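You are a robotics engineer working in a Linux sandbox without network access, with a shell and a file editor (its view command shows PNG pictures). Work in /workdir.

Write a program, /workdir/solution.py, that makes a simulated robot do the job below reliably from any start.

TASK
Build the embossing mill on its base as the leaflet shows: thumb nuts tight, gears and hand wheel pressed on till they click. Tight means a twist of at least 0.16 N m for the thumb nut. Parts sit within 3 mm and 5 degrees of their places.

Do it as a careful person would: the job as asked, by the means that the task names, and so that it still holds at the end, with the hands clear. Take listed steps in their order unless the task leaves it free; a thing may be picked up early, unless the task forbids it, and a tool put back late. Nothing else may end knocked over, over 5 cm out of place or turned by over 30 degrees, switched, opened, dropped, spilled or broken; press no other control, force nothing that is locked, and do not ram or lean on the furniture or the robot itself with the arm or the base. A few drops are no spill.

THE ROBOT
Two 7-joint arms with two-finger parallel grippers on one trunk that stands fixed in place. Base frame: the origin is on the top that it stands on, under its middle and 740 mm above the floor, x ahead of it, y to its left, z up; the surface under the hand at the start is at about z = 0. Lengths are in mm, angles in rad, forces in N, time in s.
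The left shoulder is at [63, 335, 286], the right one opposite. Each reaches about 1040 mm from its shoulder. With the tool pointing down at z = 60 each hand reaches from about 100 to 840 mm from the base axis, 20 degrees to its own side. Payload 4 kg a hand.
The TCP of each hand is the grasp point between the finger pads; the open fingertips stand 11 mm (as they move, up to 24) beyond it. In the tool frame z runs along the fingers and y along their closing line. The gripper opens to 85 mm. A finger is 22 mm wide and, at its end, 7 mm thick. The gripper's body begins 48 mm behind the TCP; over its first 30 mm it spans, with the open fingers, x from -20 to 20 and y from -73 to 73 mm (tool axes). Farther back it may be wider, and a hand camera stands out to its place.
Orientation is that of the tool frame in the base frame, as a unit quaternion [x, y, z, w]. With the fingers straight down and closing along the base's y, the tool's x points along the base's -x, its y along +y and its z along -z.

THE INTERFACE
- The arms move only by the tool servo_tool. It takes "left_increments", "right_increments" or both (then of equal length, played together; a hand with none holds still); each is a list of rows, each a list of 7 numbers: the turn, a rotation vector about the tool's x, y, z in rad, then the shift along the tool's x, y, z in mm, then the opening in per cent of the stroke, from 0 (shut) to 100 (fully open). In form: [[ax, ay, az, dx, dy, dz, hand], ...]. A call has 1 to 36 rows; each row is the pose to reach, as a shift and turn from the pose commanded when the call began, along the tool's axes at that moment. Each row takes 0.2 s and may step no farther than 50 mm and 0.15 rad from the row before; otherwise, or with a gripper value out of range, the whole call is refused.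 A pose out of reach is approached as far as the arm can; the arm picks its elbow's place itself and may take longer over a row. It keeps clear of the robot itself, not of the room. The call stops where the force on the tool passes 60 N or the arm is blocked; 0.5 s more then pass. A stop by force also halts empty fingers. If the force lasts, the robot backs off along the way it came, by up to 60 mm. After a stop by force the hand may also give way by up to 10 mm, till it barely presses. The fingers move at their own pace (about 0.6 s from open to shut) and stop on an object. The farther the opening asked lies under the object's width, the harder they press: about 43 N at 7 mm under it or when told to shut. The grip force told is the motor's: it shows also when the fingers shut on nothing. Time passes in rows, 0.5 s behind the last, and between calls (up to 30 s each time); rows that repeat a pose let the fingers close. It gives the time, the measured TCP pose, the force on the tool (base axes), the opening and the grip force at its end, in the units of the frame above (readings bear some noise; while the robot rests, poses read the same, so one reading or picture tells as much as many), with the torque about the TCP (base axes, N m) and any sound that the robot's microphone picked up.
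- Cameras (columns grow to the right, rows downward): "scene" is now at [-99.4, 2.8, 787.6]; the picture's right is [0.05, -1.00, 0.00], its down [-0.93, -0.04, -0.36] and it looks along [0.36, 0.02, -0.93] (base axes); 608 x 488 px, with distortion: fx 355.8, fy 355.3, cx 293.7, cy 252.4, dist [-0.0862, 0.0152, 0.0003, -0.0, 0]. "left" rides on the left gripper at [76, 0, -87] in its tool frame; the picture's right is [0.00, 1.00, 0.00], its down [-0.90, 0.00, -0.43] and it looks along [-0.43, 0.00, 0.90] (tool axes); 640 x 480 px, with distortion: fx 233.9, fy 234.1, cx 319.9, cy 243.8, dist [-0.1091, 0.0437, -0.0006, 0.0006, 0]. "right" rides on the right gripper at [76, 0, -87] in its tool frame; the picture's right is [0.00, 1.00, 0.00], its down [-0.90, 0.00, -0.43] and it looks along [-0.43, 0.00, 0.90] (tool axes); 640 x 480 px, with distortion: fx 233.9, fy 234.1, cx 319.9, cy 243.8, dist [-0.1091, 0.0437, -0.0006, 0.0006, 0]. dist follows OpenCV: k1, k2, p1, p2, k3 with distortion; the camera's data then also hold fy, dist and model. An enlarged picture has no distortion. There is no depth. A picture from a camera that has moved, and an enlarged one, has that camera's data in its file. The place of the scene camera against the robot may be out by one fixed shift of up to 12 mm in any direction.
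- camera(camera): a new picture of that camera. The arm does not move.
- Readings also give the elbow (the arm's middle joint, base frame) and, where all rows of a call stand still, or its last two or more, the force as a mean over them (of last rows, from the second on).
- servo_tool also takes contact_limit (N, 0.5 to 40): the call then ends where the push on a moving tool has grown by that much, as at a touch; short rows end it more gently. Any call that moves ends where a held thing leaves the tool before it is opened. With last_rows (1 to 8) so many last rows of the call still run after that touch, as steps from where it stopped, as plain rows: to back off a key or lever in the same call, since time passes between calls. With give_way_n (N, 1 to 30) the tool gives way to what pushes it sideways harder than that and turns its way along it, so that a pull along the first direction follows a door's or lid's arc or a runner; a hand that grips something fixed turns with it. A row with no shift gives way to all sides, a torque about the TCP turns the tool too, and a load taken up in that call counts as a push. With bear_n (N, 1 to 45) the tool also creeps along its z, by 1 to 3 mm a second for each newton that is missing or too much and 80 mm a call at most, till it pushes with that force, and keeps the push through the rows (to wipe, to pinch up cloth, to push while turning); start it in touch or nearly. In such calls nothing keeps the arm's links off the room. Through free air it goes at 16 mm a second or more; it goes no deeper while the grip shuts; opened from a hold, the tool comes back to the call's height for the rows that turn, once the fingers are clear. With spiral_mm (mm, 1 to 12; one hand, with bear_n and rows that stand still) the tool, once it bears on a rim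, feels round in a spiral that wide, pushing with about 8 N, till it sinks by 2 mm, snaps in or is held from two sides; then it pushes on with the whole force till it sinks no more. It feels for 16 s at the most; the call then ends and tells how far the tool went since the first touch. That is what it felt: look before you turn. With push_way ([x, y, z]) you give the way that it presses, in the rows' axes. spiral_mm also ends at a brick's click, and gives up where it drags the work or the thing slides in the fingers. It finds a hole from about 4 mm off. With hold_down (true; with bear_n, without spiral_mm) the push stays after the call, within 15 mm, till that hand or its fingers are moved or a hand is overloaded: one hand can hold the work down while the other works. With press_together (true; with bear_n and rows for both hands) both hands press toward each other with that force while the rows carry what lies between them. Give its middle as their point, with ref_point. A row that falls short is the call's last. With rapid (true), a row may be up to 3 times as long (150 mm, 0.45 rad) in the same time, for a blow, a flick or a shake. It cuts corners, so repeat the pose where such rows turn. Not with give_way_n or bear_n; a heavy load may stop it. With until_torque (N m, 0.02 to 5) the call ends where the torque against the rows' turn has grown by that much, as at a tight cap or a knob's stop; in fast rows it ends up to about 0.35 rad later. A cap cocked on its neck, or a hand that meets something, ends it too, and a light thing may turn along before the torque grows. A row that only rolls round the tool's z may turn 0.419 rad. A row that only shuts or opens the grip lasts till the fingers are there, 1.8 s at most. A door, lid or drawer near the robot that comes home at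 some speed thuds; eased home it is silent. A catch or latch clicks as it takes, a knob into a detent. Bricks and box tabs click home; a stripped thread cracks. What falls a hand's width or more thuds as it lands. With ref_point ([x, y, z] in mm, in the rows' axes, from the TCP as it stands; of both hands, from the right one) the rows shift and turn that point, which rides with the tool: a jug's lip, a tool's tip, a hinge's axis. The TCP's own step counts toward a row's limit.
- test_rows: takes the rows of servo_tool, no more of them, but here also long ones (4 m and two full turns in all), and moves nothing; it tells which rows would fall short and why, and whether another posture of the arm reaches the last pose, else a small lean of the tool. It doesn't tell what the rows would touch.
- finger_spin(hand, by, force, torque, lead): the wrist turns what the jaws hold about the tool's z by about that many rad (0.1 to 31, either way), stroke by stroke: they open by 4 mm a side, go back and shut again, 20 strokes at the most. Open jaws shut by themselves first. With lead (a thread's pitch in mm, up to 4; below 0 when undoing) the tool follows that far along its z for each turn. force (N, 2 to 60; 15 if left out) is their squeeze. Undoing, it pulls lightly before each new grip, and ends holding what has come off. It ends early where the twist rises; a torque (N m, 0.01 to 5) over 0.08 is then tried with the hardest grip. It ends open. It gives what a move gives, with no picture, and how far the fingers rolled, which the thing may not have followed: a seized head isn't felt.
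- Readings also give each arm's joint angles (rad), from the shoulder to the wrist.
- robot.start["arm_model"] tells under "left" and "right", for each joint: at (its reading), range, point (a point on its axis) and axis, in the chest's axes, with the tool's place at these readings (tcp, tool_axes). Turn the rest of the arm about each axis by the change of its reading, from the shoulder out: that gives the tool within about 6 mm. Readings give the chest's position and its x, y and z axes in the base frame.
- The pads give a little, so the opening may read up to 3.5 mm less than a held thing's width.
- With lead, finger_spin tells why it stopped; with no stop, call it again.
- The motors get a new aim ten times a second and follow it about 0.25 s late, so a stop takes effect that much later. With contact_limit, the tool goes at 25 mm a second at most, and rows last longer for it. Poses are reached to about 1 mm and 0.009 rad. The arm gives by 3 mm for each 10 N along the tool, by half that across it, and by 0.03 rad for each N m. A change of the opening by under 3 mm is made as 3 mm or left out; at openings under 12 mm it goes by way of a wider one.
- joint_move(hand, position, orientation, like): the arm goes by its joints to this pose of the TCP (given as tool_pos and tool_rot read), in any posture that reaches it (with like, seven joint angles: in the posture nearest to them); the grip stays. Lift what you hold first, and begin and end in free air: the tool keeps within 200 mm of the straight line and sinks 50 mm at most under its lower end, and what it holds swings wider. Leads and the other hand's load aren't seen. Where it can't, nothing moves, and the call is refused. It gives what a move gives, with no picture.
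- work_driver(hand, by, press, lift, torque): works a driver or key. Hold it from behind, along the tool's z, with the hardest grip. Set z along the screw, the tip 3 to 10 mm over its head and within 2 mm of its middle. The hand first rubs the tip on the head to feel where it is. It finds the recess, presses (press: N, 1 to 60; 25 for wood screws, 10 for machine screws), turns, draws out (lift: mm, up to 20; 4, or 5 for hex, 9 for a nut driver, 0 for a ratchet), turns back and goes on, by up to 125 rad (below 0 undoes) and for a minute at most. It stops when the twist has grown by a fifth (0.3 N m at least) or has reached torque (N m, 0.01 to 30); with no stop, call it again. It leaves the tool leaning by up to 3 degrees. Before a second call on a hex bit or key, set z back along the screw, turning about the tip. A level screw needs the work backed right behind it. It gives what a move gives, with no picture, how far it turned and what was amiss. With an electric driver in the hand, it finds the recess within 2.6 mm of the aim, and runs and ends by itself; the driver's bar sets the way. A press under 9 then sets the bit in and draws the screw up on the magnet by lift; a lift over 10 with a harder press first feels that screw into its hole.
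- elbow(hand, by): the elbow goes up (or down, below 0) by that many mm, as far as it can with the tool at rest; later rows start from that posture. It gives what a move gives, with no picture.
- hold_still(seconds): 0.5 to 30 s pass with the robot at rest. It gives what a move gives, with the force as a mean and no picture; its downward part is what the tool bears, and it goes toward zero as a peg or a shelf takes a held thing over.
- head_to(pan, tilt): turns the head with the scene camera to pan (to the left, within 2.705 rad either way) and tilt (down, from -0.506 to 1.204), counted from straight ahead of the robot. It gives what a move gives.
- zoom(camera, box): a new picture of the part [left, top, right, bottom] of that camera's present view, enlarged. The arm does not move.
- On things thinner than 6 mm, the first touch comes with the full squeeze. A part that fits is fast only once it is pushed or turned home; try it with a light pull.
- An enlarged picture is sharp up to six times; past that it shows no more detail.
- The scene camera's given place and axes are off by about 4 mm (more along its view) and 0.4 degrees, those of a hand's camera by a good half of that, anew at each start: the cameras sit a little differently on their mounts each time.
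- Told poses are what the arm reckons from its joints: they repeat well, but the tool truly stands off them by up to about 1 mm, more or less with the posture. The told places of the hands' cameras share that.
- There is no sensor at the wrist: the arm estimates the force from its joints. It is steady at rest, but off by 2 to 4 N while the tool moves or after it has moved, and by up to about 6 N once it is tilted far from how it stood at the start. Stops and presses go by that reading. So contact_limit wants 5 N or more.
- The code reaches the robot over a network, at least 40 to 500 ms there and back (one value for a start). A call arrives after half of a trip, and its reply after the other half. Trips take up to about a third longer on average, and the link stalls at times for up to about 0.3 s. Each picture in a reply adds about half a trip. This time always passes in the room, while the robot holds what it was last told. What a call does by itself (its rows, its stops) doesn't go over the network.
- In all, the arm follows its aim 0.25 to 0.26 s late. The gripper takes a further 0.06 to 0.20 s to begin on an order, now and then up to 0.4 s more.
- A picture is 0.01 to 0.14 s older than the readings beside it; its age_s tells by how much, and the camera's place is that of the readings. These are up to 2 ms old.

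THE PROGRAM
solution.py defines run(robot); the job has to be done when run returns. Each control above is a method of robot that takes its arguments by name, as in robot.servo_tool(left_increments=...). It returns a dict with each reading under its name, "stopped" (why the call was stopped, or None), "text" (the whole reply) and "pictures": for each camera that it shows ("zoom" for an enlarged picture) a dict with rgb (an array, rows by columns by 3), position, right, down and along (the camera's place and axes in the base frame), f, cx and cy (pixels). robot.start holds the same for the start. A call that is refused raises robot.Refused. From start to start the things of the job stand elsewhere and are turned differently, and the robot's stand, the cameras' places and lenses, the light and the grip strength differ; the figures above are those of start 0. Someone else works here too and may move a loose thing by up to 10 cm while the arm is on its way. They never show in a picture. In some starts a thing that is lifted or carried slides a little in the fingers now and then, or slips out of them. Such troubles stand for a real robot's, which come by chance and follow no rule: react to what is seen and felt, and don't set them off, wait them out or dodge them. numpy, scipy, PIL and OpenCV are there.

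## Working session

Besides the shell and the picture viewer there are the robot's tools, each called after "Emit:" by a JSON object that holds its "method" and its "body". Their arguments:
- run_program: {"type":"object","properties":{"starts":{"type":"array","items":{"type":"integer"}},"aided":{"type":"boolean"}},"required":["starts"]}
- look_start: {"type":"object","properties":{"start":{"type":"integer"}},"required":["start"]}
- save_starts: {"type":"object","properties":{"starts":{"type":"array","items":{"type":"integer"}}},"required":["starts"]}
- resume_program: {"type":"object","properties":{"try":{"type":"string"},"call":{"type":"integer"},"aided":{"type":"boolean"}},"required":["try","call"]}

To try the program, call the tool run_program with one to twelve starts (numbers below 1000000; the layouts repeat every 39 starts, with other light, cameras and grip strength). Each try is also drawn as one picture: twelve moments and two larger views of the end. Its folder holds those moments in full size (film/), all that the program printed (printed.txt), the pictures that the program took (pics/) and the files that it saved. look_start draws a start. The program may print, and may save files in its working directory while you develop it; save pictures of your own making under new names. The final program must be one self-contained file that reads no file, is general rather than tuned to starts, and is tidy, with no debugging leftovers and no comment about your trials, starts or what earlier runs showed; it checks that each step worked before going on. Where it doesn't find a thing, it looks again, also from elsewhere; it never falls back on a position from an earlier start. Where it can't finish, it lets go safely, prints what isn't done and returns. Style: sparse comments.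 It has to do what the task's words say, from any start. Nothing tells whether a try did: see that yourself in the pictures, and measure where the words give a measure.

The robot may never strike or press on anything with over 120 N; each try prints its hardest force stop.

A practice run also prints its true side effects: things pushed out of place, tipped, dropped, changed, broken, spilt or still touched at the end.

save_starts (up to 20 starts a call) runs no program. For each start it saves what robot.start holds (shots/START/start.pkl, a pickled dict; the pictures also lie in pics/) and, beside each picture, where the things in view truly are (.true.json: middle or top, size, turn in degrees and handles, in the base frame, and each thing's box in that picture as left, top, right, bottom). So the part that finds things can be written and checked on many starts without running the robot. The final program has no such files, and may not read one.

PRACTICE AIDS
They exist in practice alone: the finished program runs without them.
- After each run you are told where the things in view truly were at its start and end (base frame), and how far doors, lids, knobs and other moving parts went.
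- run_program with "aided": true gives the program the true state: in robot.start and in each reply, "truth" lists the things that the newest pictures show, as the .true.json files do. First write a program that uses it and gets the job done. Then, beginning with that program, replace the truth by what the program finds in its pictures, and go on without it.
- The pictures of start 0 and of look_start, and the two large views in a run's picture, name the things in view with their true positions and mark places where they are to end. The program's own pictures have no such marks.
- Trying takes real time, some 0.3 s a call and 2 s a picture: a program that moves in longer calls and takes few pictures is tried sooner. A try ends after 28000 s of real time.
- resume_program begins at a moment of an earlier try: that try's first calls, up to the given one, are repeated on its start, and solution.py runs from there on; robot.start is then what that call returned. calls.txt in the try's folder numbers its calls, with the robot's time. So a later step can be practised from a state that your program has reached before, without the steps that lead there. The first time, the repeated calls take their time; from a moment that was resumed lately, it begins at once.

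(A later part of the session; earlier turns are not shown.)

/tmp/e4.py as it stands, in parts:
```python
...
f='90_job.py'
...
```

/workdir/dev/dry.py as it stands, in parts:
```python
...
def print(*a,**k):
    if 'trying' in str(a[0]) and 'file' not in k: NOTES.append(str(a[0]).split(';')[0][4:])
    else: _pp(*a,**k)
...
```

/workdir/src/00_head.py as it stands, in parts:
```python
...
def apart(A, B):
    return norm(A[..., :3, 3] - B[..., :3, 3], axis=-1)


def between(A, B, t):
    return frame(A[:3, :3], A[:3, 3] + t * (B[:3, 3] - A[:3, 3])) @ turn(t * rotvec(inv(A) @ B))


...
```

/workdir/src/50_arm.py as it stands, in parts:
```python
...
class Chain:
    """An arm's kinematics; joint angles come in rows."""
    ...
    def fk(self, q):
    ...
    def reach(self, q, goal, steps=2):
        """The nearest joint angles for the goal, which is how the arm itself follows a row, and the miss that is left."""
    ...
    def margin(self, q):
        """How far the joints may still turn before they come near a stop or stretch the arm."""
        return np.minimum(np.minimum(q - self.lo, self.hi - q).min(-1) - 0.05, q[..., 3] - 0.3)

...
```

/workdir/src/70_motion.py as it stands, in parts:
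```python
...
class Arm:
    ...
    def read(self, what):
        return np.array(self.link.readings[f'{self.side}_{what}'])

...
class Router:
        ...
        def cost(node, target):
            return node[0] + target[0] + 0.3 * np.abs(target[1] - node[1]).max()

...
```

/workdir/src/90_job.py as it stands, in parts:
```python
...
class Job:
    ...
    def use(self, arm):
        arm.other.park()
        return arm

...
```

```bash
cd /workdir; cat > /tmp/ns.py <<'E'
exec(open('/workdir/dev/load.py').read())
rows=[]
for s in (0,2):
    d,data=pickle.load(open(f'runs/032_start{s}/data.pkl','rb')); C=Chain.__new__(Chain); C.__dict__=d
    for q0,T0,poses,q1,T1,dt,text in data:
        fine=[between(A,B,t) for A,B in zip([T0]+poses,poses) for t in (.25,.5,.75,1)]
        q=q0[None]; tr=[q0]
        for p in fine: q,_=C.reach(q,p); tr.append(q[0])
        qc=q0[None]
        for p in poses: qc,_=C.reach(qc,p)
        q,_=C.reach(q,C.fk(q1)[0][0]); 
        rows.append((q0,q1,q1-q[0],len(poses),dt,np.array(tr),np.abs(qc[0]-tr[-1]).max(), apart(T1,poses[-1])))
e=np.array([np.abs(r[2]).max() for r in rows]); print(len(e),np.percentile(e,[50,75,90,95,99]), 'coarse-fine',np.percentile([r[6] for r in rows],[50,90,99]))
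for i in np.argsort(-e)[:40]:
    r=rows[i]; print(f'{e[i]:.3f} n{r[3]} dt{r[4]:.1f} miss{r[7]:.1f} q1',r[1],'res',r[2],'marg',C.margin(r[5]).min().round(2))
pickle.dump((C.__dict__,rows),open('/tmp/ns.pkl','wb'))
E
OMP_NUM_THREADS=1 python3 /tmp/ns.py
```

```text
645 [0.01 0.01 0.05 0.08 0.18] coarse-fine [0.   0.01 0.07]
0.367 n4 dt1.6 miss1.0 q1 [ 0.74 -0.53 -0.33  2.26 -2.75  1.85  1.35] res [ 0.37  0.08  0.11  0.    0.13 -0.09  0.29] marg 0.05
0.236 n2 dt1.4 miss0.5 q1 [ 2.6   0.02 -1.67  2.11  2.38  0.34  1.42] res [-0.18  0.07 -0.24  0.   -0.16  0.05  0.2 ] marg 0.22
0.223 n4 dt1.6 miss0.8 q1 [ 0.02 -0.29 -0.14  0.96 -2.56  1.84 -0.31] res [ 0.22  0.01  0.06  0.    0.17 -0.04  0.08] marg 0.11
0.218 n4 dt1.6 miss1.2 q1 [-1.31 -0.11  0.37  2.34  1.74 -0.45  0.81] res [-0.22  0.02 -0.19 -0.   -0.02 -0.04  0.02] marg 0.13
0.207 n8 dt2.6 miss2.0 q1 [ 1.11 -0.98 -0.12  1.39 -1.22  1.72  0.17] res [ 0.19  0.01 -0.14 -0.    0.19 -0.21 -0.05] marg 0.03
0.204 n4 dt1.6 miss1.1 q1 [-0.09 -0.79 -0.03  2.39 -2.83  1.84  1.35] res [ 0.2   0.01  0.01  0.    0.06 -0.05  0.2 ] marg 0.06
0.182 n2 dt1.5 miss0.7 q1 [ 2.79  0.1  -1.43  1.95  2.51  0.25  1.17] res [-0.08  0.04 -0.12 -0.   -0.15  0.03  0.18] marg 0.12
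0.176 n4 dt1.7 miss0.8 q1 [ 0.34 -0.81 -1.29  1.21 -2.65  1.65  2.1 ] res [ 0.04  0.1  -0.16 -0.    0.18 -0.05  0.13] marg 0.18
0.175 n2 dt1.2 miss1.0 q1 [-0.09 -0.   -1.36  2.32 -2.06 -0.07  0.76] res [-0.17  0.   -0.17 -0.   -0.03  0.    0.04] marg 0.11
0.174 n4 dt1.7 miss0.4 q1 [ 2.07 -0.19 -2.62  2.24  2.28  0.31  1.13] res [ 0.15 -0.01  0.17 -0.    0.06 -0.03 -0.07] marg 0.22
0.153 n2 dt1.5 miss0.9 q1 [ 2.73  0.6  -2.27  1.17  2.57 -0.12  1.3 ] res [-0.02 -0.01  0.01 -0.   -0.15 -0.01  0.13] marg 0.25
0.149 n4 dt1.7 miss1.1 q1 [-0.21 -0.38 -0.34  1.4  -2.66  1.74 -0.45] res [ 0.15  0.02  0.04  0.    0.09 -0.03  0.08] marg 0.22
0.145 n6 dt2.1 miss0.4 q1 [ 1.13 -0.96 -0.35  2.45 -2.86  1.88  2.39] res [ 0.12  0.04 -0.03 -0.    0.04 -0.04  0.15] marg 0.03
0.114 n8 dt2.6 miss0.9 q1 [-0.87  0.4   1.66  1.71 -0.42 -1.86  0.84] res [ 0.    0.09  0.11  0.   -0.11  0.05 -0.11] marg 0.02
0.109 n8 dt2.4 miss1.2 q1 [ 0.58 -0.89 -0.64  1.12 -1.02  1.79 -0.07] res [ 0.07  0.04 -0.09 -0.    0.11 -0.08 -0.04] marg 0.12
0.107 n4 dt1.8 miss0.4 q1 [-1.06  0.56  0.97  1.23  1.68  1.83  2.55] res [ 0.05  0.03  0.11  0.   -0.06 -0.05 -0.01] marg 0.11
0.104 n2 dt1.2 miss1.0 q1 [ 0.69 -0.68 -0.05  2.45 -2.88  1.11  2.39] res [-0.1  -0.   -0.02 -0.    0.05  0.02 -0.1 ] marg 0.03
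0.100 n1 dt1.0 miss0.8 q1 [ 0.53  0.31 -0.24  0.93 -2.82  1.94  2.27] res [-0.06  0.01 -0.1  -0.    0.05 -0.01  0.02] marg 0.04
0.099 n2 dt1.3 miss0.4 q1 [ 1.15  0.15  1.12  2.42 -0.35 -1.8   1.51] res [ 0.08  0.02  0.1   0.   -0.    0.01 -0.03] marg 0.07
0.098 n4 dt1.7 miss0.7 q1 [-0.63 -0.55 -0.83  1.7  -1.57  0.07 -1.01] res [-0.08 -0.04  0.01  0.    0.05  0.08 -0.1 ] marg 0.78
0.095 n2 dt1.2 miss0.6 q1 [ 2.3   0.26 -2.47  1.72  2.85  0.53  1.2 ] res [ 0.1   0.01  0.06 -0.   -0.04  0.01  0.07] marg 0.11
0.091 n2 dt1.2 miss0.8 q1 [ 0.52 -0.05  1.4   0.87 -0.87 -1.94  0.87] res [ 0.09 -0.02  0.05  0.    0.04 -0.01  0.01] marg 0.06
0.083 n4 dt1.6 miss1.2 q1 [ 1.78 -0.49 -2.57  1.87  1.58  0.96  2.43] res [ 0.06 -0.02  0.08 -0.   -0.02 -0.04  0.  ] marg 0.3
0.082 n4 dt1.7 miss1.0 q1 [-1.06  0.87  1.09  1.    1.74  1.85  2.58] res [ 0.02  0.03  0.08  0.   -0.06 -0.04 -0.01] marg 0.11
0.081 n4 dt1.7 miss1.5 q1 [ 1.24 -0.74 -0.56  2.43 -1.39  1.57  1.05] res [ 0.07  0.03 -0.   -0.   -0.   -0.08 -0.01] marg 0.03
0.081 n4 dt1.6 miss1.6 q1 [ 1.95 -0.4  -2.58  2.06  1.83  0.51  1.74] res [ 0.06 -0.01  0.08 -0.   -0.   -0.03 -0.01] marg 0.34
0.080 n4 dt1.7 miss0.9 q1 [ 0.16 -0.53  0.13  0.83 -2.52  1.73 -0.08] res [ 0.06 -0.   -0.03 -0.    0.08 -0.02  0.03] marg 0.13
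0.079 n2 dt1.3 miss0.3 q1 [ 2.64 -0.39  0.54  1.32  0.1  -1.6   0.02] res [-0.08  0.02 -0.02 -0.   -0.05 -0.01 -0.05] marg 0.28
0.078 n2 dt1.3 miss0.4 q1 [ 2.85  0.18 -1.31  1.79  2.62  0.18  0.94] res [ 0.01 -0.01  0.03  0.    0.07 -0.01 -0.08] marg 0.14
0.078 n4 dt1.7 miss1.0 q1 [-0.48 -0.74 -0.14  2.45 -1.97 -1.6   0.26] res [-0.08 -0.01 -0.01 -0.    0.    0.07  0.03] marg 0.03
0.077 n2 dt1.3 miss0.7 q1 [ 0.49  0.38 -0.3   0.94 -2.69  1.87  2.15] res [-0.04  0.01 -0.08 -0.    0.04 -0.01  0.02] marg 0.05
0.076 n8 dt2.4 miss1.2 q1 [-0.17 -0.62 -0.51  2.08 -1.68  0.47 -1.61] res [-0.08 -0.02 -0.01 -0.   -0.    0.07 -0.02] marg 0.4
0.076 n2 dt1.3 miss1.4 q1 [-0.64 -0.34 -0.09  2.44 -1.77 -1.83 -0.16] res [-0.08 -0.   -0.05 -0.    0.    0.03  0.01] marg 0.03
0.074 n4 dt1.7 miss0.7 q1 [ 0.43 -0.11  1.08  1.02 -0.21 -1.85  2.47] res [ 0.07 -0.01  0.04  0.    0.04 -0.    0.02] marg 0.04
0.073 n2 dt1.2 miss0.1 q1 [ 0.99  0.86  1.85  2.44 -1.11 -1.72  2.34] res [-0.02  0.06  0.04 -0.   -0.    0.07 -0.03] marg 0.03
0.073 n1 dt1.0 miss0.9 q1 [ 0.09 -0.29 -0.09  0.89 -2.5   1.86 -0.28] res [ 0.07  0.    0.02  0.    0.06 -0.02  0.02] marg 0.11
0.072 n3 dt1.5 miss0.4 q1 [ 1.82 -0.59 -2.59  1.9   1.52  0.77  2.19] res [ 0.05 -0.01  0.07 -0.   -0.02 -0.04  0.01] marg 0.34
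0.072 n8 dt2.4 miss1.2 q1 [ 0.02 -0.47 -0.34  2.32 -2.29 -0.04  1.07] res [ 0.01  0.    0.    0.    0.07 -0.   -0.07] marg 0.17
0.072 n8 dt2.5 miss1.1 q1 [ 0.58 -0.11  0.47  0.84  0.19 -1.57  2.58] res [ 0.07 -0.    0.05  0.    0.02  0.    0.01] marg 0.31
0.071 n4 dt1.7 miss0.9 q1 [ 1.06  0.55  2.3   2.42 -1.24 -1.73  1.49] res [-0.07  0.05 -0.01  0.   -0.01  0.07 -0.02] marg 0.06
```

```bash
cd /workdir; cat > /tmp/ns2.py <<'E'
exec(open('/workdir/dev/load.py').read())
d,rows=pickle.load(open('/tmp/ns.pkl','rb')); C=Chain.__new__(Chain); C.__dict__=d
def null(q):
    T,P,A=C.fk(q); arms=(T[:,None,:3,3]-P)/300; J=np.concatenate([np.cross(A,arms),A],2)
    n=np.linalg.svd(J.transpose(0,2,1))[2][:,-1]
    for i in range(1,len(n)):
        if n[i]@n[i-1]<0: n[i]*=-1
    return n
D=[]
for q0,q1,res,n,dt,tr,cf,miss in rows:
    if cf>0.015: continue
    tr=tr+np.linspace(0,1,len(tr))[:,None]*res; N=null(tr); D.append((tr,N,res@N[-1],n,dt))
mid,half=(C.lo+C.hi)/2,(C.hi-C.lo)/2
y=np.array([d[2] for d in D]); print(len(y),y.std())
best=[]
for mode in ('abs','frac'):
  for m in ([0.15,0.2,0.25,0.3,0.35,0.4,0.45,0.5,0.6,0.7,0.9] if mode=='abs' else [0.05,.1,.15,.2,.25,.3,.4,1]):
    for p in (0,1,2,3):
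        F=[]
        for tr,N,s,n,dt in D:
            M=m if mode=='abs' else m*half
            u=np.maximum(np.abs(tr-mid)-(half-M),0)/M; g=-np.sign(tr-mid)*np.where(u>0,u**p,0); f=(g*N).sum(1)
            F.append((f[1:].sum()*0.05,f[-1]))
        F=np.array(F); k=np.linalg.lstsq(F,y,rcond=None)[0]; r=y-F@k; best.append((r.std(),np.percentile(np.abs(r),[90,99]),mode,m,p,k))
for b in sorted(best,key=lambda b:b[0])[:8]: print(b)
_,_,mode,m,p,k=min(best,key=lambda b:b[0])
M=m if mode=='abs' else m*half; out=[]
for tr,N,s,n,dt in D:
    u=np.maximum(np.abs(tr-mid)-(half-M),0)/M; g=-np.sign(tr-mid)*np.where(u>0,u**p,0); f=(g*N).sum(1); pr=k@(f[1:].sum()*0.05,f[-1]); out.append((abs(s-pr),s,pr,n,tr[-1],N[-1]))
for o in sorted(out,key=lambda o:-o[0])[:14]: print(np.round(o[1:3],3),*o[3:])
E
OMP_NUM_THREADS=1 python3 /tmp/ns2.py
```

```text
625 0.051251859804709844
(np.float64(0.04382318060331016), array([0.06, 0.18]), 'frac', 0.2, 1, array([ 0.6 , -0.09]))
(np.float64(0.043868630187948274), array([0.06, 0.15]), 'frac', 0.15, 0, array([ 0.29, -0.03]))
(np.float64(0.0443662234894684), array([0.06, 0.19]), 'frac', 0.25, 2, array([ 0.83, -0.15]))
(np.float64(0.04448128334463449), array([0.06, 0.18]), 'frac', 0.3, 2, array([ 0.52, -0.05]))
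(np.float64(0.04449949444322508), array([0.06, 0.17]), 'frac', 0.25, 1, array([0.31, 0.  ]))
(np.float64(0.044679079388172296), array([0.06, 0.19]), 'frac', 0.3, 3, array([ 1. , -0.2]))
(np.float64(0.044780958007635374), array([0.06, 0.18]), 'frac', 0.4, 3, array([ 0.49, -0.03]))
(np.float64(0.045253942755319805), array([0.06, 0.18]), 'frac', 0.2, 0, array([0.1 , 0.02]))
[0.51 0.09] 4 [ 0.74 -0.53 -0.33  2.26 -2.75  1.85  1.35] [ 0.75  0.12  0.27  0.01  0.21 -0.2   0.52]
[0.28 0.03] 2 [ 2.8   0.09 -1.41  1.95  2.49  0.25  1.19] [-0.2   0.17 -0.37 -0.   -0.56  0.14  0.68]
[-0.37 -0.14] 8 [ 1.11 -0.98 -0.13  1.38 -1.22  1.72  0.16] [-0.51 -0.07  0.38  0.01 -0.51  0.54  0.2 ]
[0.3  0.08] 4 [ 0.02 -0.3  -0.14  0.98 -2.56  1.84 -0.31] [ 0.75  0.03  0.21  0.01  0.54 -0.17  0.26]
[0.29 0.08] 4 [ 0.34 -0.81 -1.29  1.21 -2.65  1.65  2.11] [ 0.11  0.34 -0.56 -0.    0.58 -0.21  0.42]
[0.29 0.09] 4 [-0.09 -0.8  -0.04  2.39 -2.83  1.84  1.35] [ 0.7   0.02  0.04  0.    0.19 -0.2   0.66]
[-0.25 -0.07] 4 [ 2.08 -0.19 -2.61  2.23  2.25  0.3   1.16] [-0.58  0.07 -0.68  0.02 -0.27  0.13  0.32]
[ 0.   -0.15] 8 [ 0.79 -0.92  0.    0.82 -0.48  1.94 -0.03] [-0.36 -0.02  0.57  0.02 -0.62  0.18  0.36]
[0.2  0.05] 2 [ 2.73  0.6  -2.26  1.16  2.57 -0.13  1.3 ] [-0.09 -0.05  0.07 -0.   -0.76 -0.06  0.64]
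[0.2  0.06] 4 [-0.21 -0.38 -0.34  1.39 -2.66  1.74 -0.45] [ 0.76  0.09  0.24  0.01  0.43 -0.19  0.36]
[-0.11  0.02] 2 [ 2.85  0.19 -1.31  1.79  2.62  0.17  0.94] [-0.12  0.11 -0.24 -0.   -0.63  0.07  0.72]
[-0.13 -0.  ] 2 [ 1.14  0.15  1.12  2.42 -0.34 -1.8   1.5 ] [-0.58 -0.14 -0.76 -0.01  0.03 -0.09  0.23]
[-0.21 -0.09] 8 [-0.88  0.4   1.66  1.71 -0.42 -1.86  0.84] [ 0.06 -0.43 -0.46  0.    0.5  -0.25  0.54]
[ 0.1  -0.03] 4 [ 0.43 -0.12  1.08  1.02 -0.21 -1.86  2.46] [ 0.77 -0.17  0.38  0.01  0.42 -0.05  0.23]
```

```bash
cd /workdir; cat > /tmp/ns3.py <<'E'
exec(open('/workdir/dev/load.py').read())
d,rows=pickle.load(open('/tmp/ns.pkl','rb')); C=Chain.__new__(Chain); C.__dict__=d
def null(q):
    T,P,A=C.fk(q); arms=(T[:,None,:3,3]-P)/300; J=np.concatenate([np.cross(A,arms),A],2)
    n=np.linalg.svd(J.transpose(0,2,1))[2][:,-1]
    for i in range(1,len(n)):
        if n[i]@n[i-1]<0: n[i]*=-1
    return n
D=[]
for q0,q1,res,n,dt,tr,cf,miss in rows:
    if cf>0.015: continue
    tr=tr+np.linspace(0,1,len(tr))[:,None]*res; N=null(tr); D.append((tr,N,res@N[-1],n,dt))
mid,half=(C.lo+C.hi)/2,(C.hi-C.lo)/2
y=np.array([d[2] for d in D]); print(len(y),y.std())
best=[]
def feats(mode,m,p,toward):
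    F=[]
    for tr,N,s,n,dt in D:
        M=m if mode=='abs' else m*half; dq=np.diff(tr,axis=0); q=(tr[1:]+tr[:-1])/2
        u=np.maximum(np.abs(q-mid)-(half-M),0)/M
        h=np.where(u>0,u**p,0) if p>=0 else np.where(u>0,(1/(1.001-np.minimum(u,.97)))**-p-1,0)
        if toward: h=h*(dq*(q-mid)>0)
        F.append((-(h*dq*N[1:]).sum(),))
    return np.array(F)
for mode in ('abs','frac'):
  for m in ([0.2,0.3,0.4,0.5,0.6,0.7,0.9,1.2] if mode=='abs' else [.1,.15,.2,.25,.3,.4,.6,1]):
    for p in (0,1,2,3,-1,-2):
      for toward in (0,1):
        F=feats(mode,m,p,toward); k=np.linalg.lstsq(F,y,rcond=None)[0]; r=y-F@k; best.append((r.std().round(4),np.percentile(np.abs(r),[90,99]),mode,m,p,toward,k))
for b in sorted(best,key=lambda b:b[0])[:8]: print(b)
_,_,mode,m,p,t,k=min(best,key=lambda b:b[0]); pr=feats(mode,m,p,t)@k
for i in np.argsort(-np.abs(y-pr))[:14]: print(np.round([y[i],pr[i]],2),D[i][3],D[i][0][-1],D[i][0][-1]-D[i][0][0],D[i][1][-1])
E
OMP_NUM_THREADS=1 python3 /tmp/ns3.py
```

```text
625 0.051251859804709844
(np.float64(0.0057), array([0.01, 0.02]), 'frac', 1, 0, 0, array([-0.99]))
(np.float64(0.0437), array([0.06, 0.18]), 'frac', 1, 1, 0, array([-0.78]))
(np.float64(0.0457), array([0.06, 0.2 ]), 'frac', 1, 0, 1, array([-0.37]))
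(np.float64(0.048), array([0.07, 0.21]), 'frac', 1, 2, 0, array([-0.64]))
(np.float64(0.0483), array([0.06, 0.22]), 'frac', 1, -1, 0, array([-0.08]))
(np.float64(0.0487), array([0.07, 0.21]), 'frac', 1, 1, 1, array([-0.62]))
(np.float64(0.049), array([0.06, 0.23]), 'frac', 0.6, 0, 0, array([-0.24]))
(np.float64(0.0491), array([0.06, 0.22]), 'frac', 1, 3, 0, array([-0.65]))
[-0.21 -0.29] 8 [-0.88  0.4   1.66  1.71 -0.42 -1.86  0.84] [-0.68  0.54 -0.06  0.56  0.12  0.11 -0.47] [ 0.06 -0.43 -0.46  0.    0.5  -0.25  0.54]
[0.11 0.05] 4 [-0.65 -0.57 -0.83  1.7  -1.58  0.09 -1.01] [-0.12 -0.04 -0.09  0.11 -0.22 -0.13 -0.3 ] [-0.59 -0.36  0.1   0.   -0.26  0.65 -0.14]
[-0.25 -0.28] 4 [ 2.08 -0.19 -2.61  2.23  2.25  0.3   1.16] [ 0.13  0.21 -0.03  0.17  0.42 -0.21 -0.58] [-0.58  0.07 -0.68  0.02 -0.27  0.13  0.32]
[0.05 0.02] 4 [-1.02 -0.03  0.06  1.46  1.38 -0.01  0.57] [-0.06 -0.02  0.08  0.2   0.04  0.12  0.01] [ 0.58 -0.02  0.56  0.02 -0.41  0.02  0.43]
[-0.    0.02] 4 [ 1.41 -0.39 -1.49  2.43 -2.37  1.66  0.48] [-0.11  0.01 -0.46  0.02  0.05 -0.03 -0.12] [ 0.03  0.53 -0.45 -0.    0.03 -0.47  0.54]
[-0.1  -0.08] 8 [ 0.02 -0.47 -0.34  2.32 -2.29 -0.04  1.07] [-0.38  0.23 -0.48  0.15 -0.19 -0.62 -0.19] [-0.07 -0.01 -0.03 -0.   -0.71  0.03  0.7 ]
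[-0.11 -0.09] 4 [ 1.06  0.55  2.3   2.42 -1.23 -1.73  1.49] [-0.18 -0.04 -0.36  0.4   0.03 -0.08 -0.04] [ 0.59 -0.42  0.06 -0.    0.04 -0.66  0.18]
[-0.06 -0.04] 4 [-1.09 -0.05  0.13  1.66  1.54  0.12  0.46] [-0.07 -0.02  0.07  0.2   0.16  0.12 -0.11] [-0.73  0.02 -0.68 -0.02 -0.05 -0.05  0.01]
[0.51 0.49] 4 [ 0.74 -0.53 -0.33  2.26 -2.75  1.85  1.35] [ 0.39 -0.13 -0.02 -0.04  0.18 -0.09  0.36] [ 0.75  0.12  0.27  0.01  0.21 -0.2   0.52]
[0.06 0.05] 8 [ 0.2  -0.08  1.06  1.08 -0.08 -1.96  2.8 ] [-0.38  0.03  0.59  0.24 -0.27 -0.39  0.22] [-0.77  0.11 -0.54 -0.01 -0.28  0.01 -0.16]
[-0.02 -0.  ] 8 [ 0.14  0.02 -0.89  2.42 -2.04 -0.11  0.92] [ 0.15  0.28 -0.37 -0.01  0.52  0.42 -0.11] [-0.69  0.04 -0.69 -0.01  0.14 -0.02 -0.12]
[0.   0.02] 4 [ 1.16 -0.55 -1.88  2.45 -2.33  1.78  0.2 ] [-0.24 -0.16 -0.38  0.02  0.04  0.11 -0.29] [-0.3   0.41 -0.63  0.01  0.08 -0.39  0.43]
[-0.04 -0.06] 8 [-0.13  0.02  0.19  2.43  0.12 -1.96  2.68] [ 0.03  0.43 -0.3  -0.03  0.11 -0.    1.07] [ 0.7  -0.02  0.71  0.02 -0.   -0.   -0.02]
[0.09 0.08] 4 [ 0.43 -0.12  1.08  1.02 -0.21 -1.86  2.46] [ 0.23 -0.05 -0.   -0.05 -0.11  0.1  -0.32] [ 0.77 -0.17  0.38  0.01  0.42 -0.05  0.23]
```

```bash
cd /workdir; sed -i 's/tr=tr+np.linspace(0,1,len(tr))\[:,None\]\*res; N=null(tr); D.append((tr,N,res@N\[-1\],n,dt))/N=null(tr); D.append((tr,N,res@N[-1],n,dt))/' /tmp/ns3.py; OMP_NUM_THREADS=1 python3 /tmp/ns3.py
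```

```text
625 0.05124076069386177
(np.float64(0.0447), array([0.06, 0.19]), 'frac', 0.2, 1, 1, array([3.65]))
(np.float64(0.0448), array([0.06, 0.2 ]), 'frac', 0.15, 0, 1, array([1.75]))
(np.float64(0.0448), array([0.06, 0.19]), 'frac', 0.25, 2, 1, array([5.]))
(np.float64(0.0449), array([0.06, 0.19]), 'frac', 0.3, 3, 1, array([5.99]))
(np.float64(0.045), array([0.06, 0.18]), 'abs', 0.7, 3, 1, array([6.8]))
(np.float64(0.045), array([0.06, 0.19]), 'frac', 0.2, 2, 1, array([7.53]))
(np.float64(0.045), array([0.06, 0.19]), 'frac', 0.25, 3, 1, array([8.41]))
(np.float64(0.0451), array([0.06, 0.17]), 'abs', 0.6, 2, 1, array([5.36]))
[0.51 0.  ] 4 [ 0.37 -0.61 -0.44  2.26 -2.88  1.94  1.07] [ 0.02 -0.21 -0.13 -0.04  0.05  0.    0.07] [ 0.68  0.18  0.16  0.    0.29 -0.15  0.61]
[0.3  0.05] 4 [-0.3  -0.8  -0.05  2.39 -2.89  1.89  1.15] [ 0.19  0.29 -0.09 -0.02 -0.06  0.04 -0.16] [ 0.68  0.02  0.03  0.    0.22 -0.16  0.67]
[-0.02  0.2 ] 7 [ 1.13 -0.57 -1.17  1.4  -2.83  1.36  0.96] [ 0.47 -0.28 -0.21  0.53 -0.73 -0.11  0.48] [ 0.3   0.41 -0.43 -0.    0.43 -0.17  0.58]
[0.3  0.08] 4 [-0.21 -0.31 -0.2   0.98 -2.72  1.88 -0.39] [ 0.    0.07  0.14 -0.42 -0.06  0.14  0.05] [ 0.73  0.04  0.18  0.01  0.57 -0.12  0.29]
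[0.27 0.05] 2 [ 2.88  0.05 -1.3   1.95  2.64  0.22  1.  ] [ 0.03 -0.13  0.02  0.16  0.02  0.04  0.07] [-0.44  0.11 -0.54 -0.   -0.46  0.07  0.54]
[-0.21 -0.01] 8 [-0.88  0.31  1.56  1.71 -0.31 -1.91  0.96] [-0.68  0.45 -0.17  0.56  0.23  0.07 -0.36] [-0.07 -0.39 -0.54 -0.    0.49 -0.17  0.52]
[0.2 0. ] 2 [ 2.74  0.61 -2.28  1.17  2.72 -0.12  1.16] [ 0.05  0.04  0.17 -0.06 -0.03 -0.12 -0.04] [-0.08 -0.05  0.06 -0.   -0.75 -0.04  0.65]
[-0.   -0.18] 4 [ 2.11  0.05 -2.79  2.41  2.44  0.12  0.83] [ 0.04  0.24 -0.17  0.18  0.16 -0.19 -0.3 ] [-0.68  0.01 -0.64  0.02  0.26 -0.03 -0.25]
[-0.37 -0.22] 8 [ 0.92 -0.99  0.02  1.39 -1.41  1.93  0.22] [-0.04 -0.27 -0.3  -1.06 -0.15  0.19 -0.83] [-0.51 -0.01  0.38  0.01 -0.51  0.57  0.1 ]
[0.29 0.15] 4 [ 0.29 -0.9  -1.13  1.21 -2.82  1.7   1.98] [-0.17 -0.   -0.05 -0.48 -0.15  0.    0.18] [ 0.17  0.32 -0.53 -0.    0.61 -0.14  0.45]
[-0.19 -0.05] 8 [ 0.51 -0.93 -0.55  1.13 -1.13  1.87 -0.02] [0.4  0.25 0.52 0.17 0.29 0.07 0.05] [-0.38 -0.2   0.49  0.01 -0.57  0.45  0.21]
[-0.15 -0.02] 2 [ 0.78 -0.68 -0.04  2.45 -2.94  1.09  2.49] [-0.06  0.05  0.05  0.   -0.02 -0.12  0.02] [ 0.68  0.01  0.14  0.   -0.32 -0.12  0.64]
[0.14 0.01] 2 [ 2.21  0.25 -2.52  1.72  2.9   0.53  1.12] [ 0.05  0.04 -0.1  -0.07 -0.   -0.04  0.02] [ 0.68  0.09  0.42 -0.01 -0.29  0.08  0.51]
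[-0.13 -0.  ] 2 [ 1.06  0.13  1.02  2.41 -0.34 -1.81  1.53] [-0.01  0.12  0.02  0.    0.06 -0.02  0.13] [-0.61 -0.1  -0.76 -0.01  0.02 -0.07  0.19]
```

```bash
cd /workdir; cat > /tmp/ns4.py <<'E'
exec(open('/tmp/ns3.py').read().split("mid,half")[0])
y=np.array([d[2] for d in D]); M=np.array([np.minimum(d[0]-C.lo,C.hi-d[0]).min(0) for d in D])
m=np.delete(M,3,1).min(1)
for lo,hi in zip([0,.1,.15,.2,.25,.3,.35,.4,.45,.5,.6,.8],[.1,.15,.2,.25,.3,.35,.4,.45,.5,.6,.8,3]):
    for name,sel in (('q3 far',M[:,3]>0.3),('q3 near',M[:,3]<=0.3)):
        k=(m>=lo)&(m<hi)&sel
        if k.any(): print(lo,hi,name,k.sum(),np.sort(np.abs(y[k]))[::-1][:14].round(2))
# sequence view
for i in range(60,130): print(f'{y[i]:6.2f} n{D[i][3]} dt{D[i][4]:.1f}',D[i][0][0],M[i].min().round(2),M[i].argmin())
E
OMP_NUM_THREADS=1 python3 /tmp/ns4.py
```

```text
0 0.1 q3 far 60 [0.21 0.13 0.09 0.09 0.06 0.06 0.05 0.05 0.05 0.04 0.04 0.03 0.03 0.03]
0 0.1 q3 near 21 [0.51 0.07 0.04 0.04 0.02 0.01 0.01 0.01 0.01 0.01 0.   0.   0.   0.  ]
0.1 0.15 q3 far 30 [0.12 0.1  0.1  0.07 0.04 0.04 0.03 0.03 0.02 0.01 0.01 0.01 0.01 0.01]
0.1 0.15 q3 near 36 [0.37 0.2  0.15 0.1  0.03 0.02 0.02 0.01 0.01 0.01 0.01 0.01 0.01 0.01]
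0.15 0.2 q3 far 27 [0.3  0.27 0.19 0.14 0.14 0.12 0.11 0.11 0.1  0.09 0.04 0.03 0.02 0.02]
0.15 0.2 q3 near 28 [0.3  0.11 0.1  0.1  0.07 0.07 0.02 0.02 0.01 0.01 0.01 0.01 0.01 0.01]
0.2 0.25 q3 far 29 [0.29 0.1  0.1  0.1  0.05 0.04 0.02 0.02 0.02 0.02 0.02 0.01 0.01 0.01]
0.2 0.25 q3 near 24 [0.13 0.11 0.11 0.11 0.09 0.09 0.05 0.05 0.02 0.01 0.01 0.01 0.01 0.01]
0.25 0.3 q3 far 14 [0.2  0.09 0.04 0.03 0.02 0.01 0.01 0.01 0.01 0.01 0.   0.   0.   0.  ]
0.25 0.3 q3 near 27 [0.25 0.11 0.09 0.06 0.04 0.03 0.02 0.02 0.02 0.01 0.01 0.01 0.01 0.01]
0.3 0.35 q3 far 15 [0.2  0.12 0.11 0.09 0.08 0.03 0.01 0.01 0.01 0.01 0.01 0.   0.   0.  ]
0.3 0.35 q3 near 22 [0.02 0.02 0.01 0.01 0.01 0.01 0.01 0.   0.   0.   0.   0.   0.   0.  ]
0.35 0.4 q3 far 15 [0.11 0.11 0.1  0.03 0.02 0.01 0.01 0.01 0.01 0.01 0.01 0.01 0.   0.  ]
0.35 0.4 q3 near 13 [0.02 0.02 0.01 0.01 0.01 0.01 0.   0.   0.   0.   0.   0.   0.  ]
0.4 0.45 q3 far 15 [0.03 0.02 0.01 0.01 0.01 0.01 0.01 0.01 0.   0.   0.   0.   0.   0.  ]
0.4 0.45 q3 near 13 [0.09 0.02 0.02 0.02 0.01 0.01 0.   0.   0.   0.   0.   0.   0.  ]
0.45 0.5 q3 far 12 [0.09 0.04 0.03 0.01 0.01 0.01 0.   0.   0.   0.   0.   0.  ]
0.45 0.5 q3 near 20 [0.02 0.01 0.01 0.01 0.01 0.01 0.01 0.01 0.01 0.   0.   0.   0.   0.  ]
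0.5 0.6 q3 far 15 [0.06 0.03 0.02 0.01 0.01 0.01 0.01 0.01 0.01 0.01 0.01 0.01 0.   0.  ]
0.5 0.6 q3 near 38 [0.08 0.05 0.02 0.02 0.02 0.02 0.01 0.01 0.01 0.01 0.01 0.01 0.01 0.01]
0.6 0.8 q3 far 16 [0.08 0.02 0.02 0.01 0.01 0.01 0.01 0.01 0.01 0.01 0.01 0.01 0.01 0.01]
0.6 0.8 q3 near 24 [0.1  0.04 0.03 0.03 0.02 0.02 0.02 0.02 0.01 0.01 0.01 0.01 0.01 0.01]
0.8 3 q3 far 55 [0.13 0.06 0.06 0.05 0.04 0.04 0.04 0.04 0.03 0.03 0.03 0.03 0.03 0.03]
0.8 3 q3 near 56 [0.06 0.05 0.03 0.03 0.03 0.03 0.02 0.02 0.02 0.02 0.02 0.02 0.02 0.01]
 -0.01 n8 dt2.4 [ 1.2  -1.01 -1.1   2.45 -2.32  1.67  1.67] 0.08 3
  0.20 n6 dt2.1 [ 1.08 -0.96 -0.65  2.45 -2.67  1.78  2.  ] 0.08 3
 -0.00 n2 dt1.3 [ 1.13 -0.96 -0.35  2.45 -2.86  1.88  2.39] 0.08 3
  0.00 n2 dt1.2 [ 1.07 -0.92 -0.3   2.45 -2.88  1.75  2.4 ] 0.08 3
  0.00 n2 dt1.2 [ 1.02 -0.87 -0.24  2.45 -2.88  1.61  2.42] 0.08 3
  0.00 n2 dt1.3 [ 0.96 -0.82 -0.2   2.45 -2.9   1.48  2.44] 0.08 3
 -0.01 n2 dt1.3 [ 0.9  -0.77 -0.14  2.45 -2.91  1.36  2.46] 0.08 3
 -0.15 n2 dt1.2 [ 0.84 -0.74 -0.09  2.45 -2.92  1.2   2.46] 0.08 3
 -0.10 n2 dt1.3 [ 0.69 -0.68 -0.05  2.45 -2.88  1.11  2.39] 0.08 3
 -0.10 n2 dt1.2 [ 0.55 -0.64 -0.04  2.45 -2.87  0.99  2.35] 0.08 3
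 -0.09 n2 dt1.2 [ 0.45 -0.58  0.    2.45 -2.8   0.86  2.3 ] 0.08 3
 -0.01 n8 dt2.5 [ 0.34 -0.53  0.01  2.44 -2.75  0.73  2.26] 0.08 3
 -0.00 n8 dt2.4 [ 0.73 -0.75 -0.01  2.45 -2.5   1.19  2.12] 0.08 3
 -0.00 n3 dt1.5 [ 1.14 -0.95 -0.1   2.45 -2.2   1.56  2.  ] 0.08 3
 -0.01 n2 dt1.2 [ 1.3  -1.02 -0.14  2.44 -2.07  1.68  1.92] 0.08 3
  0.01 n2 dt1.3 [ 1.2  -1.   -0.19  2.44 -1.9   1.62  1.93] 0.09 3
 -0.01 n2 dt1.2 [ 1.13 -0.98 -0.22  2.43 -1.72  1.55  1.9 ] 0.1 3
 -0.00 n2 dt1.3 [ 1.04 -0.96 -0.26  2.43 -1.56  1.48  1.84] 0.1 3
 -0.00 n2 dt1.2 [ 0.96 -0.94 -0.3   2.43 -1.4   1.43  1.74] 0.1 3
 -0.01 n2 dt1.3 [ 0.88 -0.92 -0.32  2.42 -1.25  1.39  1.62] 0.11 3
 -0.01 n4 dt1.6 [ 0.79 -0.88 -0.36  2.41 -1.1   1.38  1.48] 0.1 3
 -0.04 n4 dt1.7 [ 0.86 -0.78 -0.05  2.43 -1.17  1.55  1.28] 0.08 3
 -0.37 n8 dt2.6 [ 0.96 -0.73  0.32  2.45 -1.26  1.74  1.05] 0.08 3
 -0.10 n3 dt1.4 [ 1.11 -0.98 -0.12  1.39 -1.22  1.72  0.17] 0.22 5
  0.02 n4 dt1.7 [ 1.08 -1.04 -0.3   1.06 -1.19  1.78 -0.09] 0.26 5
 -0.01 n4 dt1.6 [ 0.8  -1.08 -0.56  1.02 -1.24  1.76 -0.1 ] 0.27 5
  0.01 n4 dt1.6 [ 0.5  -1.13 -0.79  0.99 -1.32  1.77 -0.1 ] 0.25 5
 -0.01 n1 dt1.1 [ 0.18 -1.16 -1.02  0.95 -1.41  1.8  -0.08] 0.24 5
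 -0.19 n8 dt2.4 [ 0.11 -1.18 -1.07  0.96 -1.43  1.8  -0.07] 0.17 5
  0.00 n8 dt2.5 [ 0.58 -0.89 -0.64  1.12 -1.02  1.79 -0.07] 0.1 5
 -0.01 n6 dt2.1 [ 0.79 -0.92  0.    0.82 -0.48  1.94 -0.02] 0.09 5
 -0.00 n4 dt1.6 [ 0.97 -0.89  0.44  0.62 -0.16  1.96 -0.04] 0.08 5
 -0.01 n4 dt1.6 [ 0.75 -1.    0.18  0.75 -0.34  1.95 -0.08] 0.08 5
 -0.09 n4 dt1.7 [ 0.56 -1.1  -0.06  0.85 -0.5   1.95 -0.13] 0.09 5
 -0.10 n4 dt1.6 [ 0.39 -1.18 -0.35  0.94 -0.61  1.94 -0.21] 0.11 5
 -0.00 n1 dt1.1 [ 0.23 -1.25 -0.64  1.05 -0.72  1.89 -0.28] 0.15 5
  0.01 n2 dt1.2 [ 0.19 -1.27 -0.7   1.09 -0.76  1.87 -0.28] 0.17 5
 -0.01 n2 dt1.3 [ 0.33 -1.2  -0.67  1.07 -0.82  1.83 -0.25] 0.21 5
 -0.01 n2 dt1.2 [ 0.48 -1.15 -0.64  1.06 -0.88  1.77 -0.2 ] 0.27 5
  0.03 n2 dt1.2 [ 0.62 -1.09 -0.61  1.03 -0.92  1.72 -0.13] 0.32 5
 -0.01 n2 dt1.3 [ 0.77 -1.06 -0.55  1.02 -0.98  1.68 -0.05] 0.37 5
  0.01 n2 dt1.4 [ 0.93 -1.03 -0.51  1.01 -1.02  1.61  0.05] 0.44 5
 -0.00 n8 dt2.5 [ 1.08 -1.01 -0.47  1.   -1.05  1.55  0.15] 0.29 5
 -0.01 n8 dt2.4 [ 0.84 -0.95 -0.1   0.83 -0.53  1.76  0.17] 0.11 5
  0.00 n1 dt1.1 [ 0.61 -0.89  0.26  0.69 -0.04  1.93  0.2 ] 0.09 5
  0.01 n8 dt2.4 [ 0.58 -0.88  0.3   0.68  0.02  1.94  0.21] 0.1 5
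 -0.00 n1 dt1.0 [ 0.55  0.12 -0.1   0.77  0.09  1.94  1.47] 0.1 5
 -0.02 n4 dt1.7 [ 0.54  0.19 -0.12  0.78  0.09  1.95  1.56] 0.09 5
  0.02 n4 dt1.6 [ 0.56  0.13 -0.2   1.18 -0.15  1.96  1.51] 0.06 5
 -0.01 n4 dt1.7 [ 0.61  0.07 -0.29  1.58 -0.34  1.98  1.45] 0.05 5
  0.01 n4 dt1.6 [ 0.69  0.01 -0.41  1.99 -0.54  1.99  1.33] 0.05 5
  0.00 n2 dt1.3 [ 0.8  -0.02 -0.54  2.43 -0.77  1.98  1.19] 0.07 5
  0.00 n2 dt1.2 [ 0.75 -0.13 -0.51  2.41 -0.82  1.89  1.15] 0.12 3
 -0.05 n2 dt1.3 [ 0.7  -0.26 -0.47  2.37 -0.87  1.8   1.09] 0.16 3
 -0.00 n2 dt1.2 [ 0.69 -0.35 -0.42  2.36 -0.92  1.69  1.05] 0.17 3
 -0.00 n2 dt1.2 [ 0.64 -0.47 -0.41  2.32 -0.96  1.59  0.98] 0.21 3
  0.02 n4 dt1.7 [ 0.58 -0.58 -0.39  2.31 -1.01  1.48  0.95] 0.22 3
 -0.01 n4 dt1.6 [ 0.72 -0.47 -0.54  2.24 -1.05  1.53  1.21] 0.29 3
 -0.01 n4 dt1.6 [ 0.88 -0.33 -0.68  2.17 -1.08  1.57  1.49] 0.36 3
 -0.00 n4 dt1.7 [ 1.03 -0.21 -0.79  2.11 -1.13  1.64  1.77] 0.31 5
 -0.00 n2 dt1.3 [ 1.16 -0.12 -0.89  2.04 -1.17  1.74  2.06] 0.25 5
  0.00 n2 dt1.3 [ 1.22 -0.07 -0.94  2.   -1.19  1.8   2.21] 0.24 5
 -0.00 n2 dt1.2 [ 1.24 -0.09 -0.98  1.93 -0.99  1.8   2.18] 0.24 5
 -0.00 n2 dt1.3 [ 1.26 -0.11 -1.01  1.86 -0.79  1.8   2.15] 0.23 5
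 -0.02 n2 dt1.2 [ 1.27 -0.14 -1.05  1.79 -0.59  1.81  2.12] 0.22 5
 -0.01 n2 dt1.3 [ 1.26 -0.15 -1.14  1.71 -0.37  1.83  2.07] 0.2 5
  0.01 n2 dt1.2 [ 1.24 -0.16 -1.22  1.64 -0.16  1.85  2.02] 0.17 5
 -0.01 n2 dt1.3 [ 1.19 -0.2  -1.31  1.57  0.04  1.87  2.02] 0.16 5
 -0.01 n2 dt1.3 [ 1.15 -0.26 -1.35  1.49  0.23  1.88  2.04] 0.16 5
  0.00 n3 dt1.4 [ 1.33 -0.23 -0.72  2.18  0.77  1.64  2.74] 0.08 6
```

```bash
cd /workdir; cat > /tmp/ns5.py <<'E'
exec(open('/tmp/ns3.py').read().split("mid,half")[0])
# single/double-row calls: look at the state at rows
out=[]
for tr,N,s,n,dt in D:
    if n>2: continue
    best=None
    for k in range(4,len(tr),4):
        q=tr[k]; m=np.minimum(q-C.lo,C.hi-q); m[3]=9; i=m.argmin(); g=-np.sign(q[i])*N[k,i]
        best=(m[i],i,g)
    if best[0]<0.5: out.append((best[0],best[1],abs(best[2]),s*np.sign(best[2]),n,np.sort(m)[1]))
import matplotlib; matplotlib.use('Agg'); import matplotlib.pyplot as P
o=np.array(out); P.figure(figsize=(11,7)); P.scatter(o[:,0],o[:,2],c=o[:,3],cmap='coolwarm',vmin=-.2,vmax=.2,s=90,edgecolors='k')
for r in o: P.text(r[0]+.003,r[2],f'{int(r[1])}',fontsize=8)
P.colorbar(); P.xlabel('margin'); P.ylabel('|null component|'); P.savefig('/workdir/view/a.png')
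E
OMP_NUM_THREADS=1 python3 /tmp/ns5.py
```

```text
Traceback (most recent call last):
  File "/tmp/ns5.py", line 11, in <module>
    import matplotlib; matplotlib.use('Agg'); import matplotlib.pyplot as P
    ^^^^^^^^^^^^^^^^^
ModuleNotFoundError: No module named 'matplotlib'
```

```bash
cd /workdir; cat > /tmp/ns6.py <<'E'
exec(open('/workdir/dev/load.py').read())
data=[]
for s in (0,2):
    d,dd=pickle.load(open(f'runs/032_start{s}/data.pkl','rb')); data+=dd; C=Chain.__new__(Chain); C.__dict__=d
def null(q):
    T,P,A=C.fk(q); arms=(T[:,None,:3,3]-P)/300; J=np.concatenate([np.cross(A,arms),A],2)
    return np.linalg.svd(J.transpose(0,2,1))[2][:,-1]
def mg(q): return np.minimum(q-C.lo,C.hi-q)
def sim(cost,step,thr,reps):
    errs=[]
    for q0,T0,poses,q1,T1,dt,text in data:
        q=q0[None]
        for k,p in enumerate(poses+poses[-1:]*reps):
            q,_=C.reach(q,p)
            if np.delete(mg(q[0]),3).min()<0.6:
                n=null(q)[0]; c=[cost(q[0]+a*step*n)+thr*abs(a) for a in (0,1,-1)]; a=(0,1,-1)[int(np.argmin(c))]
                if a: q,_=C.reach(q+a*step*n,p)
        q,_=C.reach(q,C.fk(q1)[0][0]); errs.append(norm(q[0]-q1))
    e=np.array(errs); return e
base=sim(lambda q:0,0.1,1,0); print((base>0.06).sum(), np.sqrt((base**2).mean()))
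for name,f in (('min',lambda m0:lambda q:-min(m0,np.delete(mg(q),3).min())),('sum',lambda m0:lambda q:np.maximum(m0-mg(q),0).sum())):
  for m0 in (0.3,0.35,0.4):
    for thr in (0.01,0.02,0.03,0.04):
        e=sim(f(m0),0.1,thr,0); print(name,m0,thr,(e>0.06).sum(),np.sqrt((e**2).mean()).round(4),flush=True)
E
OMP_NUM_THREADS=1 timeout 560 python3 /tmp/ns6.py
```

```text
74 0.07173536618267959
min 0.3 0.01 212 0.1199
min 0.3 0.02 129 0.0894
min 0.3 0.03 88 0.0727
min 0.3 0.04 67 0.0683
min 0.35 0.01 244 0.1296
min 0.35 0.02 154 0.0994
min 0.35 0.03 106 0.0774
min 0.35 0.04 79 0.0698
min 0.4 0.01 268 0.1448
min 0.4 0.02 176 0.1116
min 0.4 0.03 123 0.0867
min 0.4 0.04 94 0.0731
sum 0.3 0.01 209 0.1218
sum 0.3 0.02 131 0.0891
sum 0.3 0.03 91 0.0712
sum 0.3 0.04 69 0.0664
sum 0.35 0.01 242 0.1318
sum 0.35 0.02 154 0.0981
sum 0.35 0.03 109 0.076
sum 0.35 0.04 80 0.0675
sum 0.4 0.01 270 0.1473
sum 0.4 0.02 179 0.1107
sum 0.4 0.03 125 0.0861
sum 0.4 0.04 99 0.0714
```

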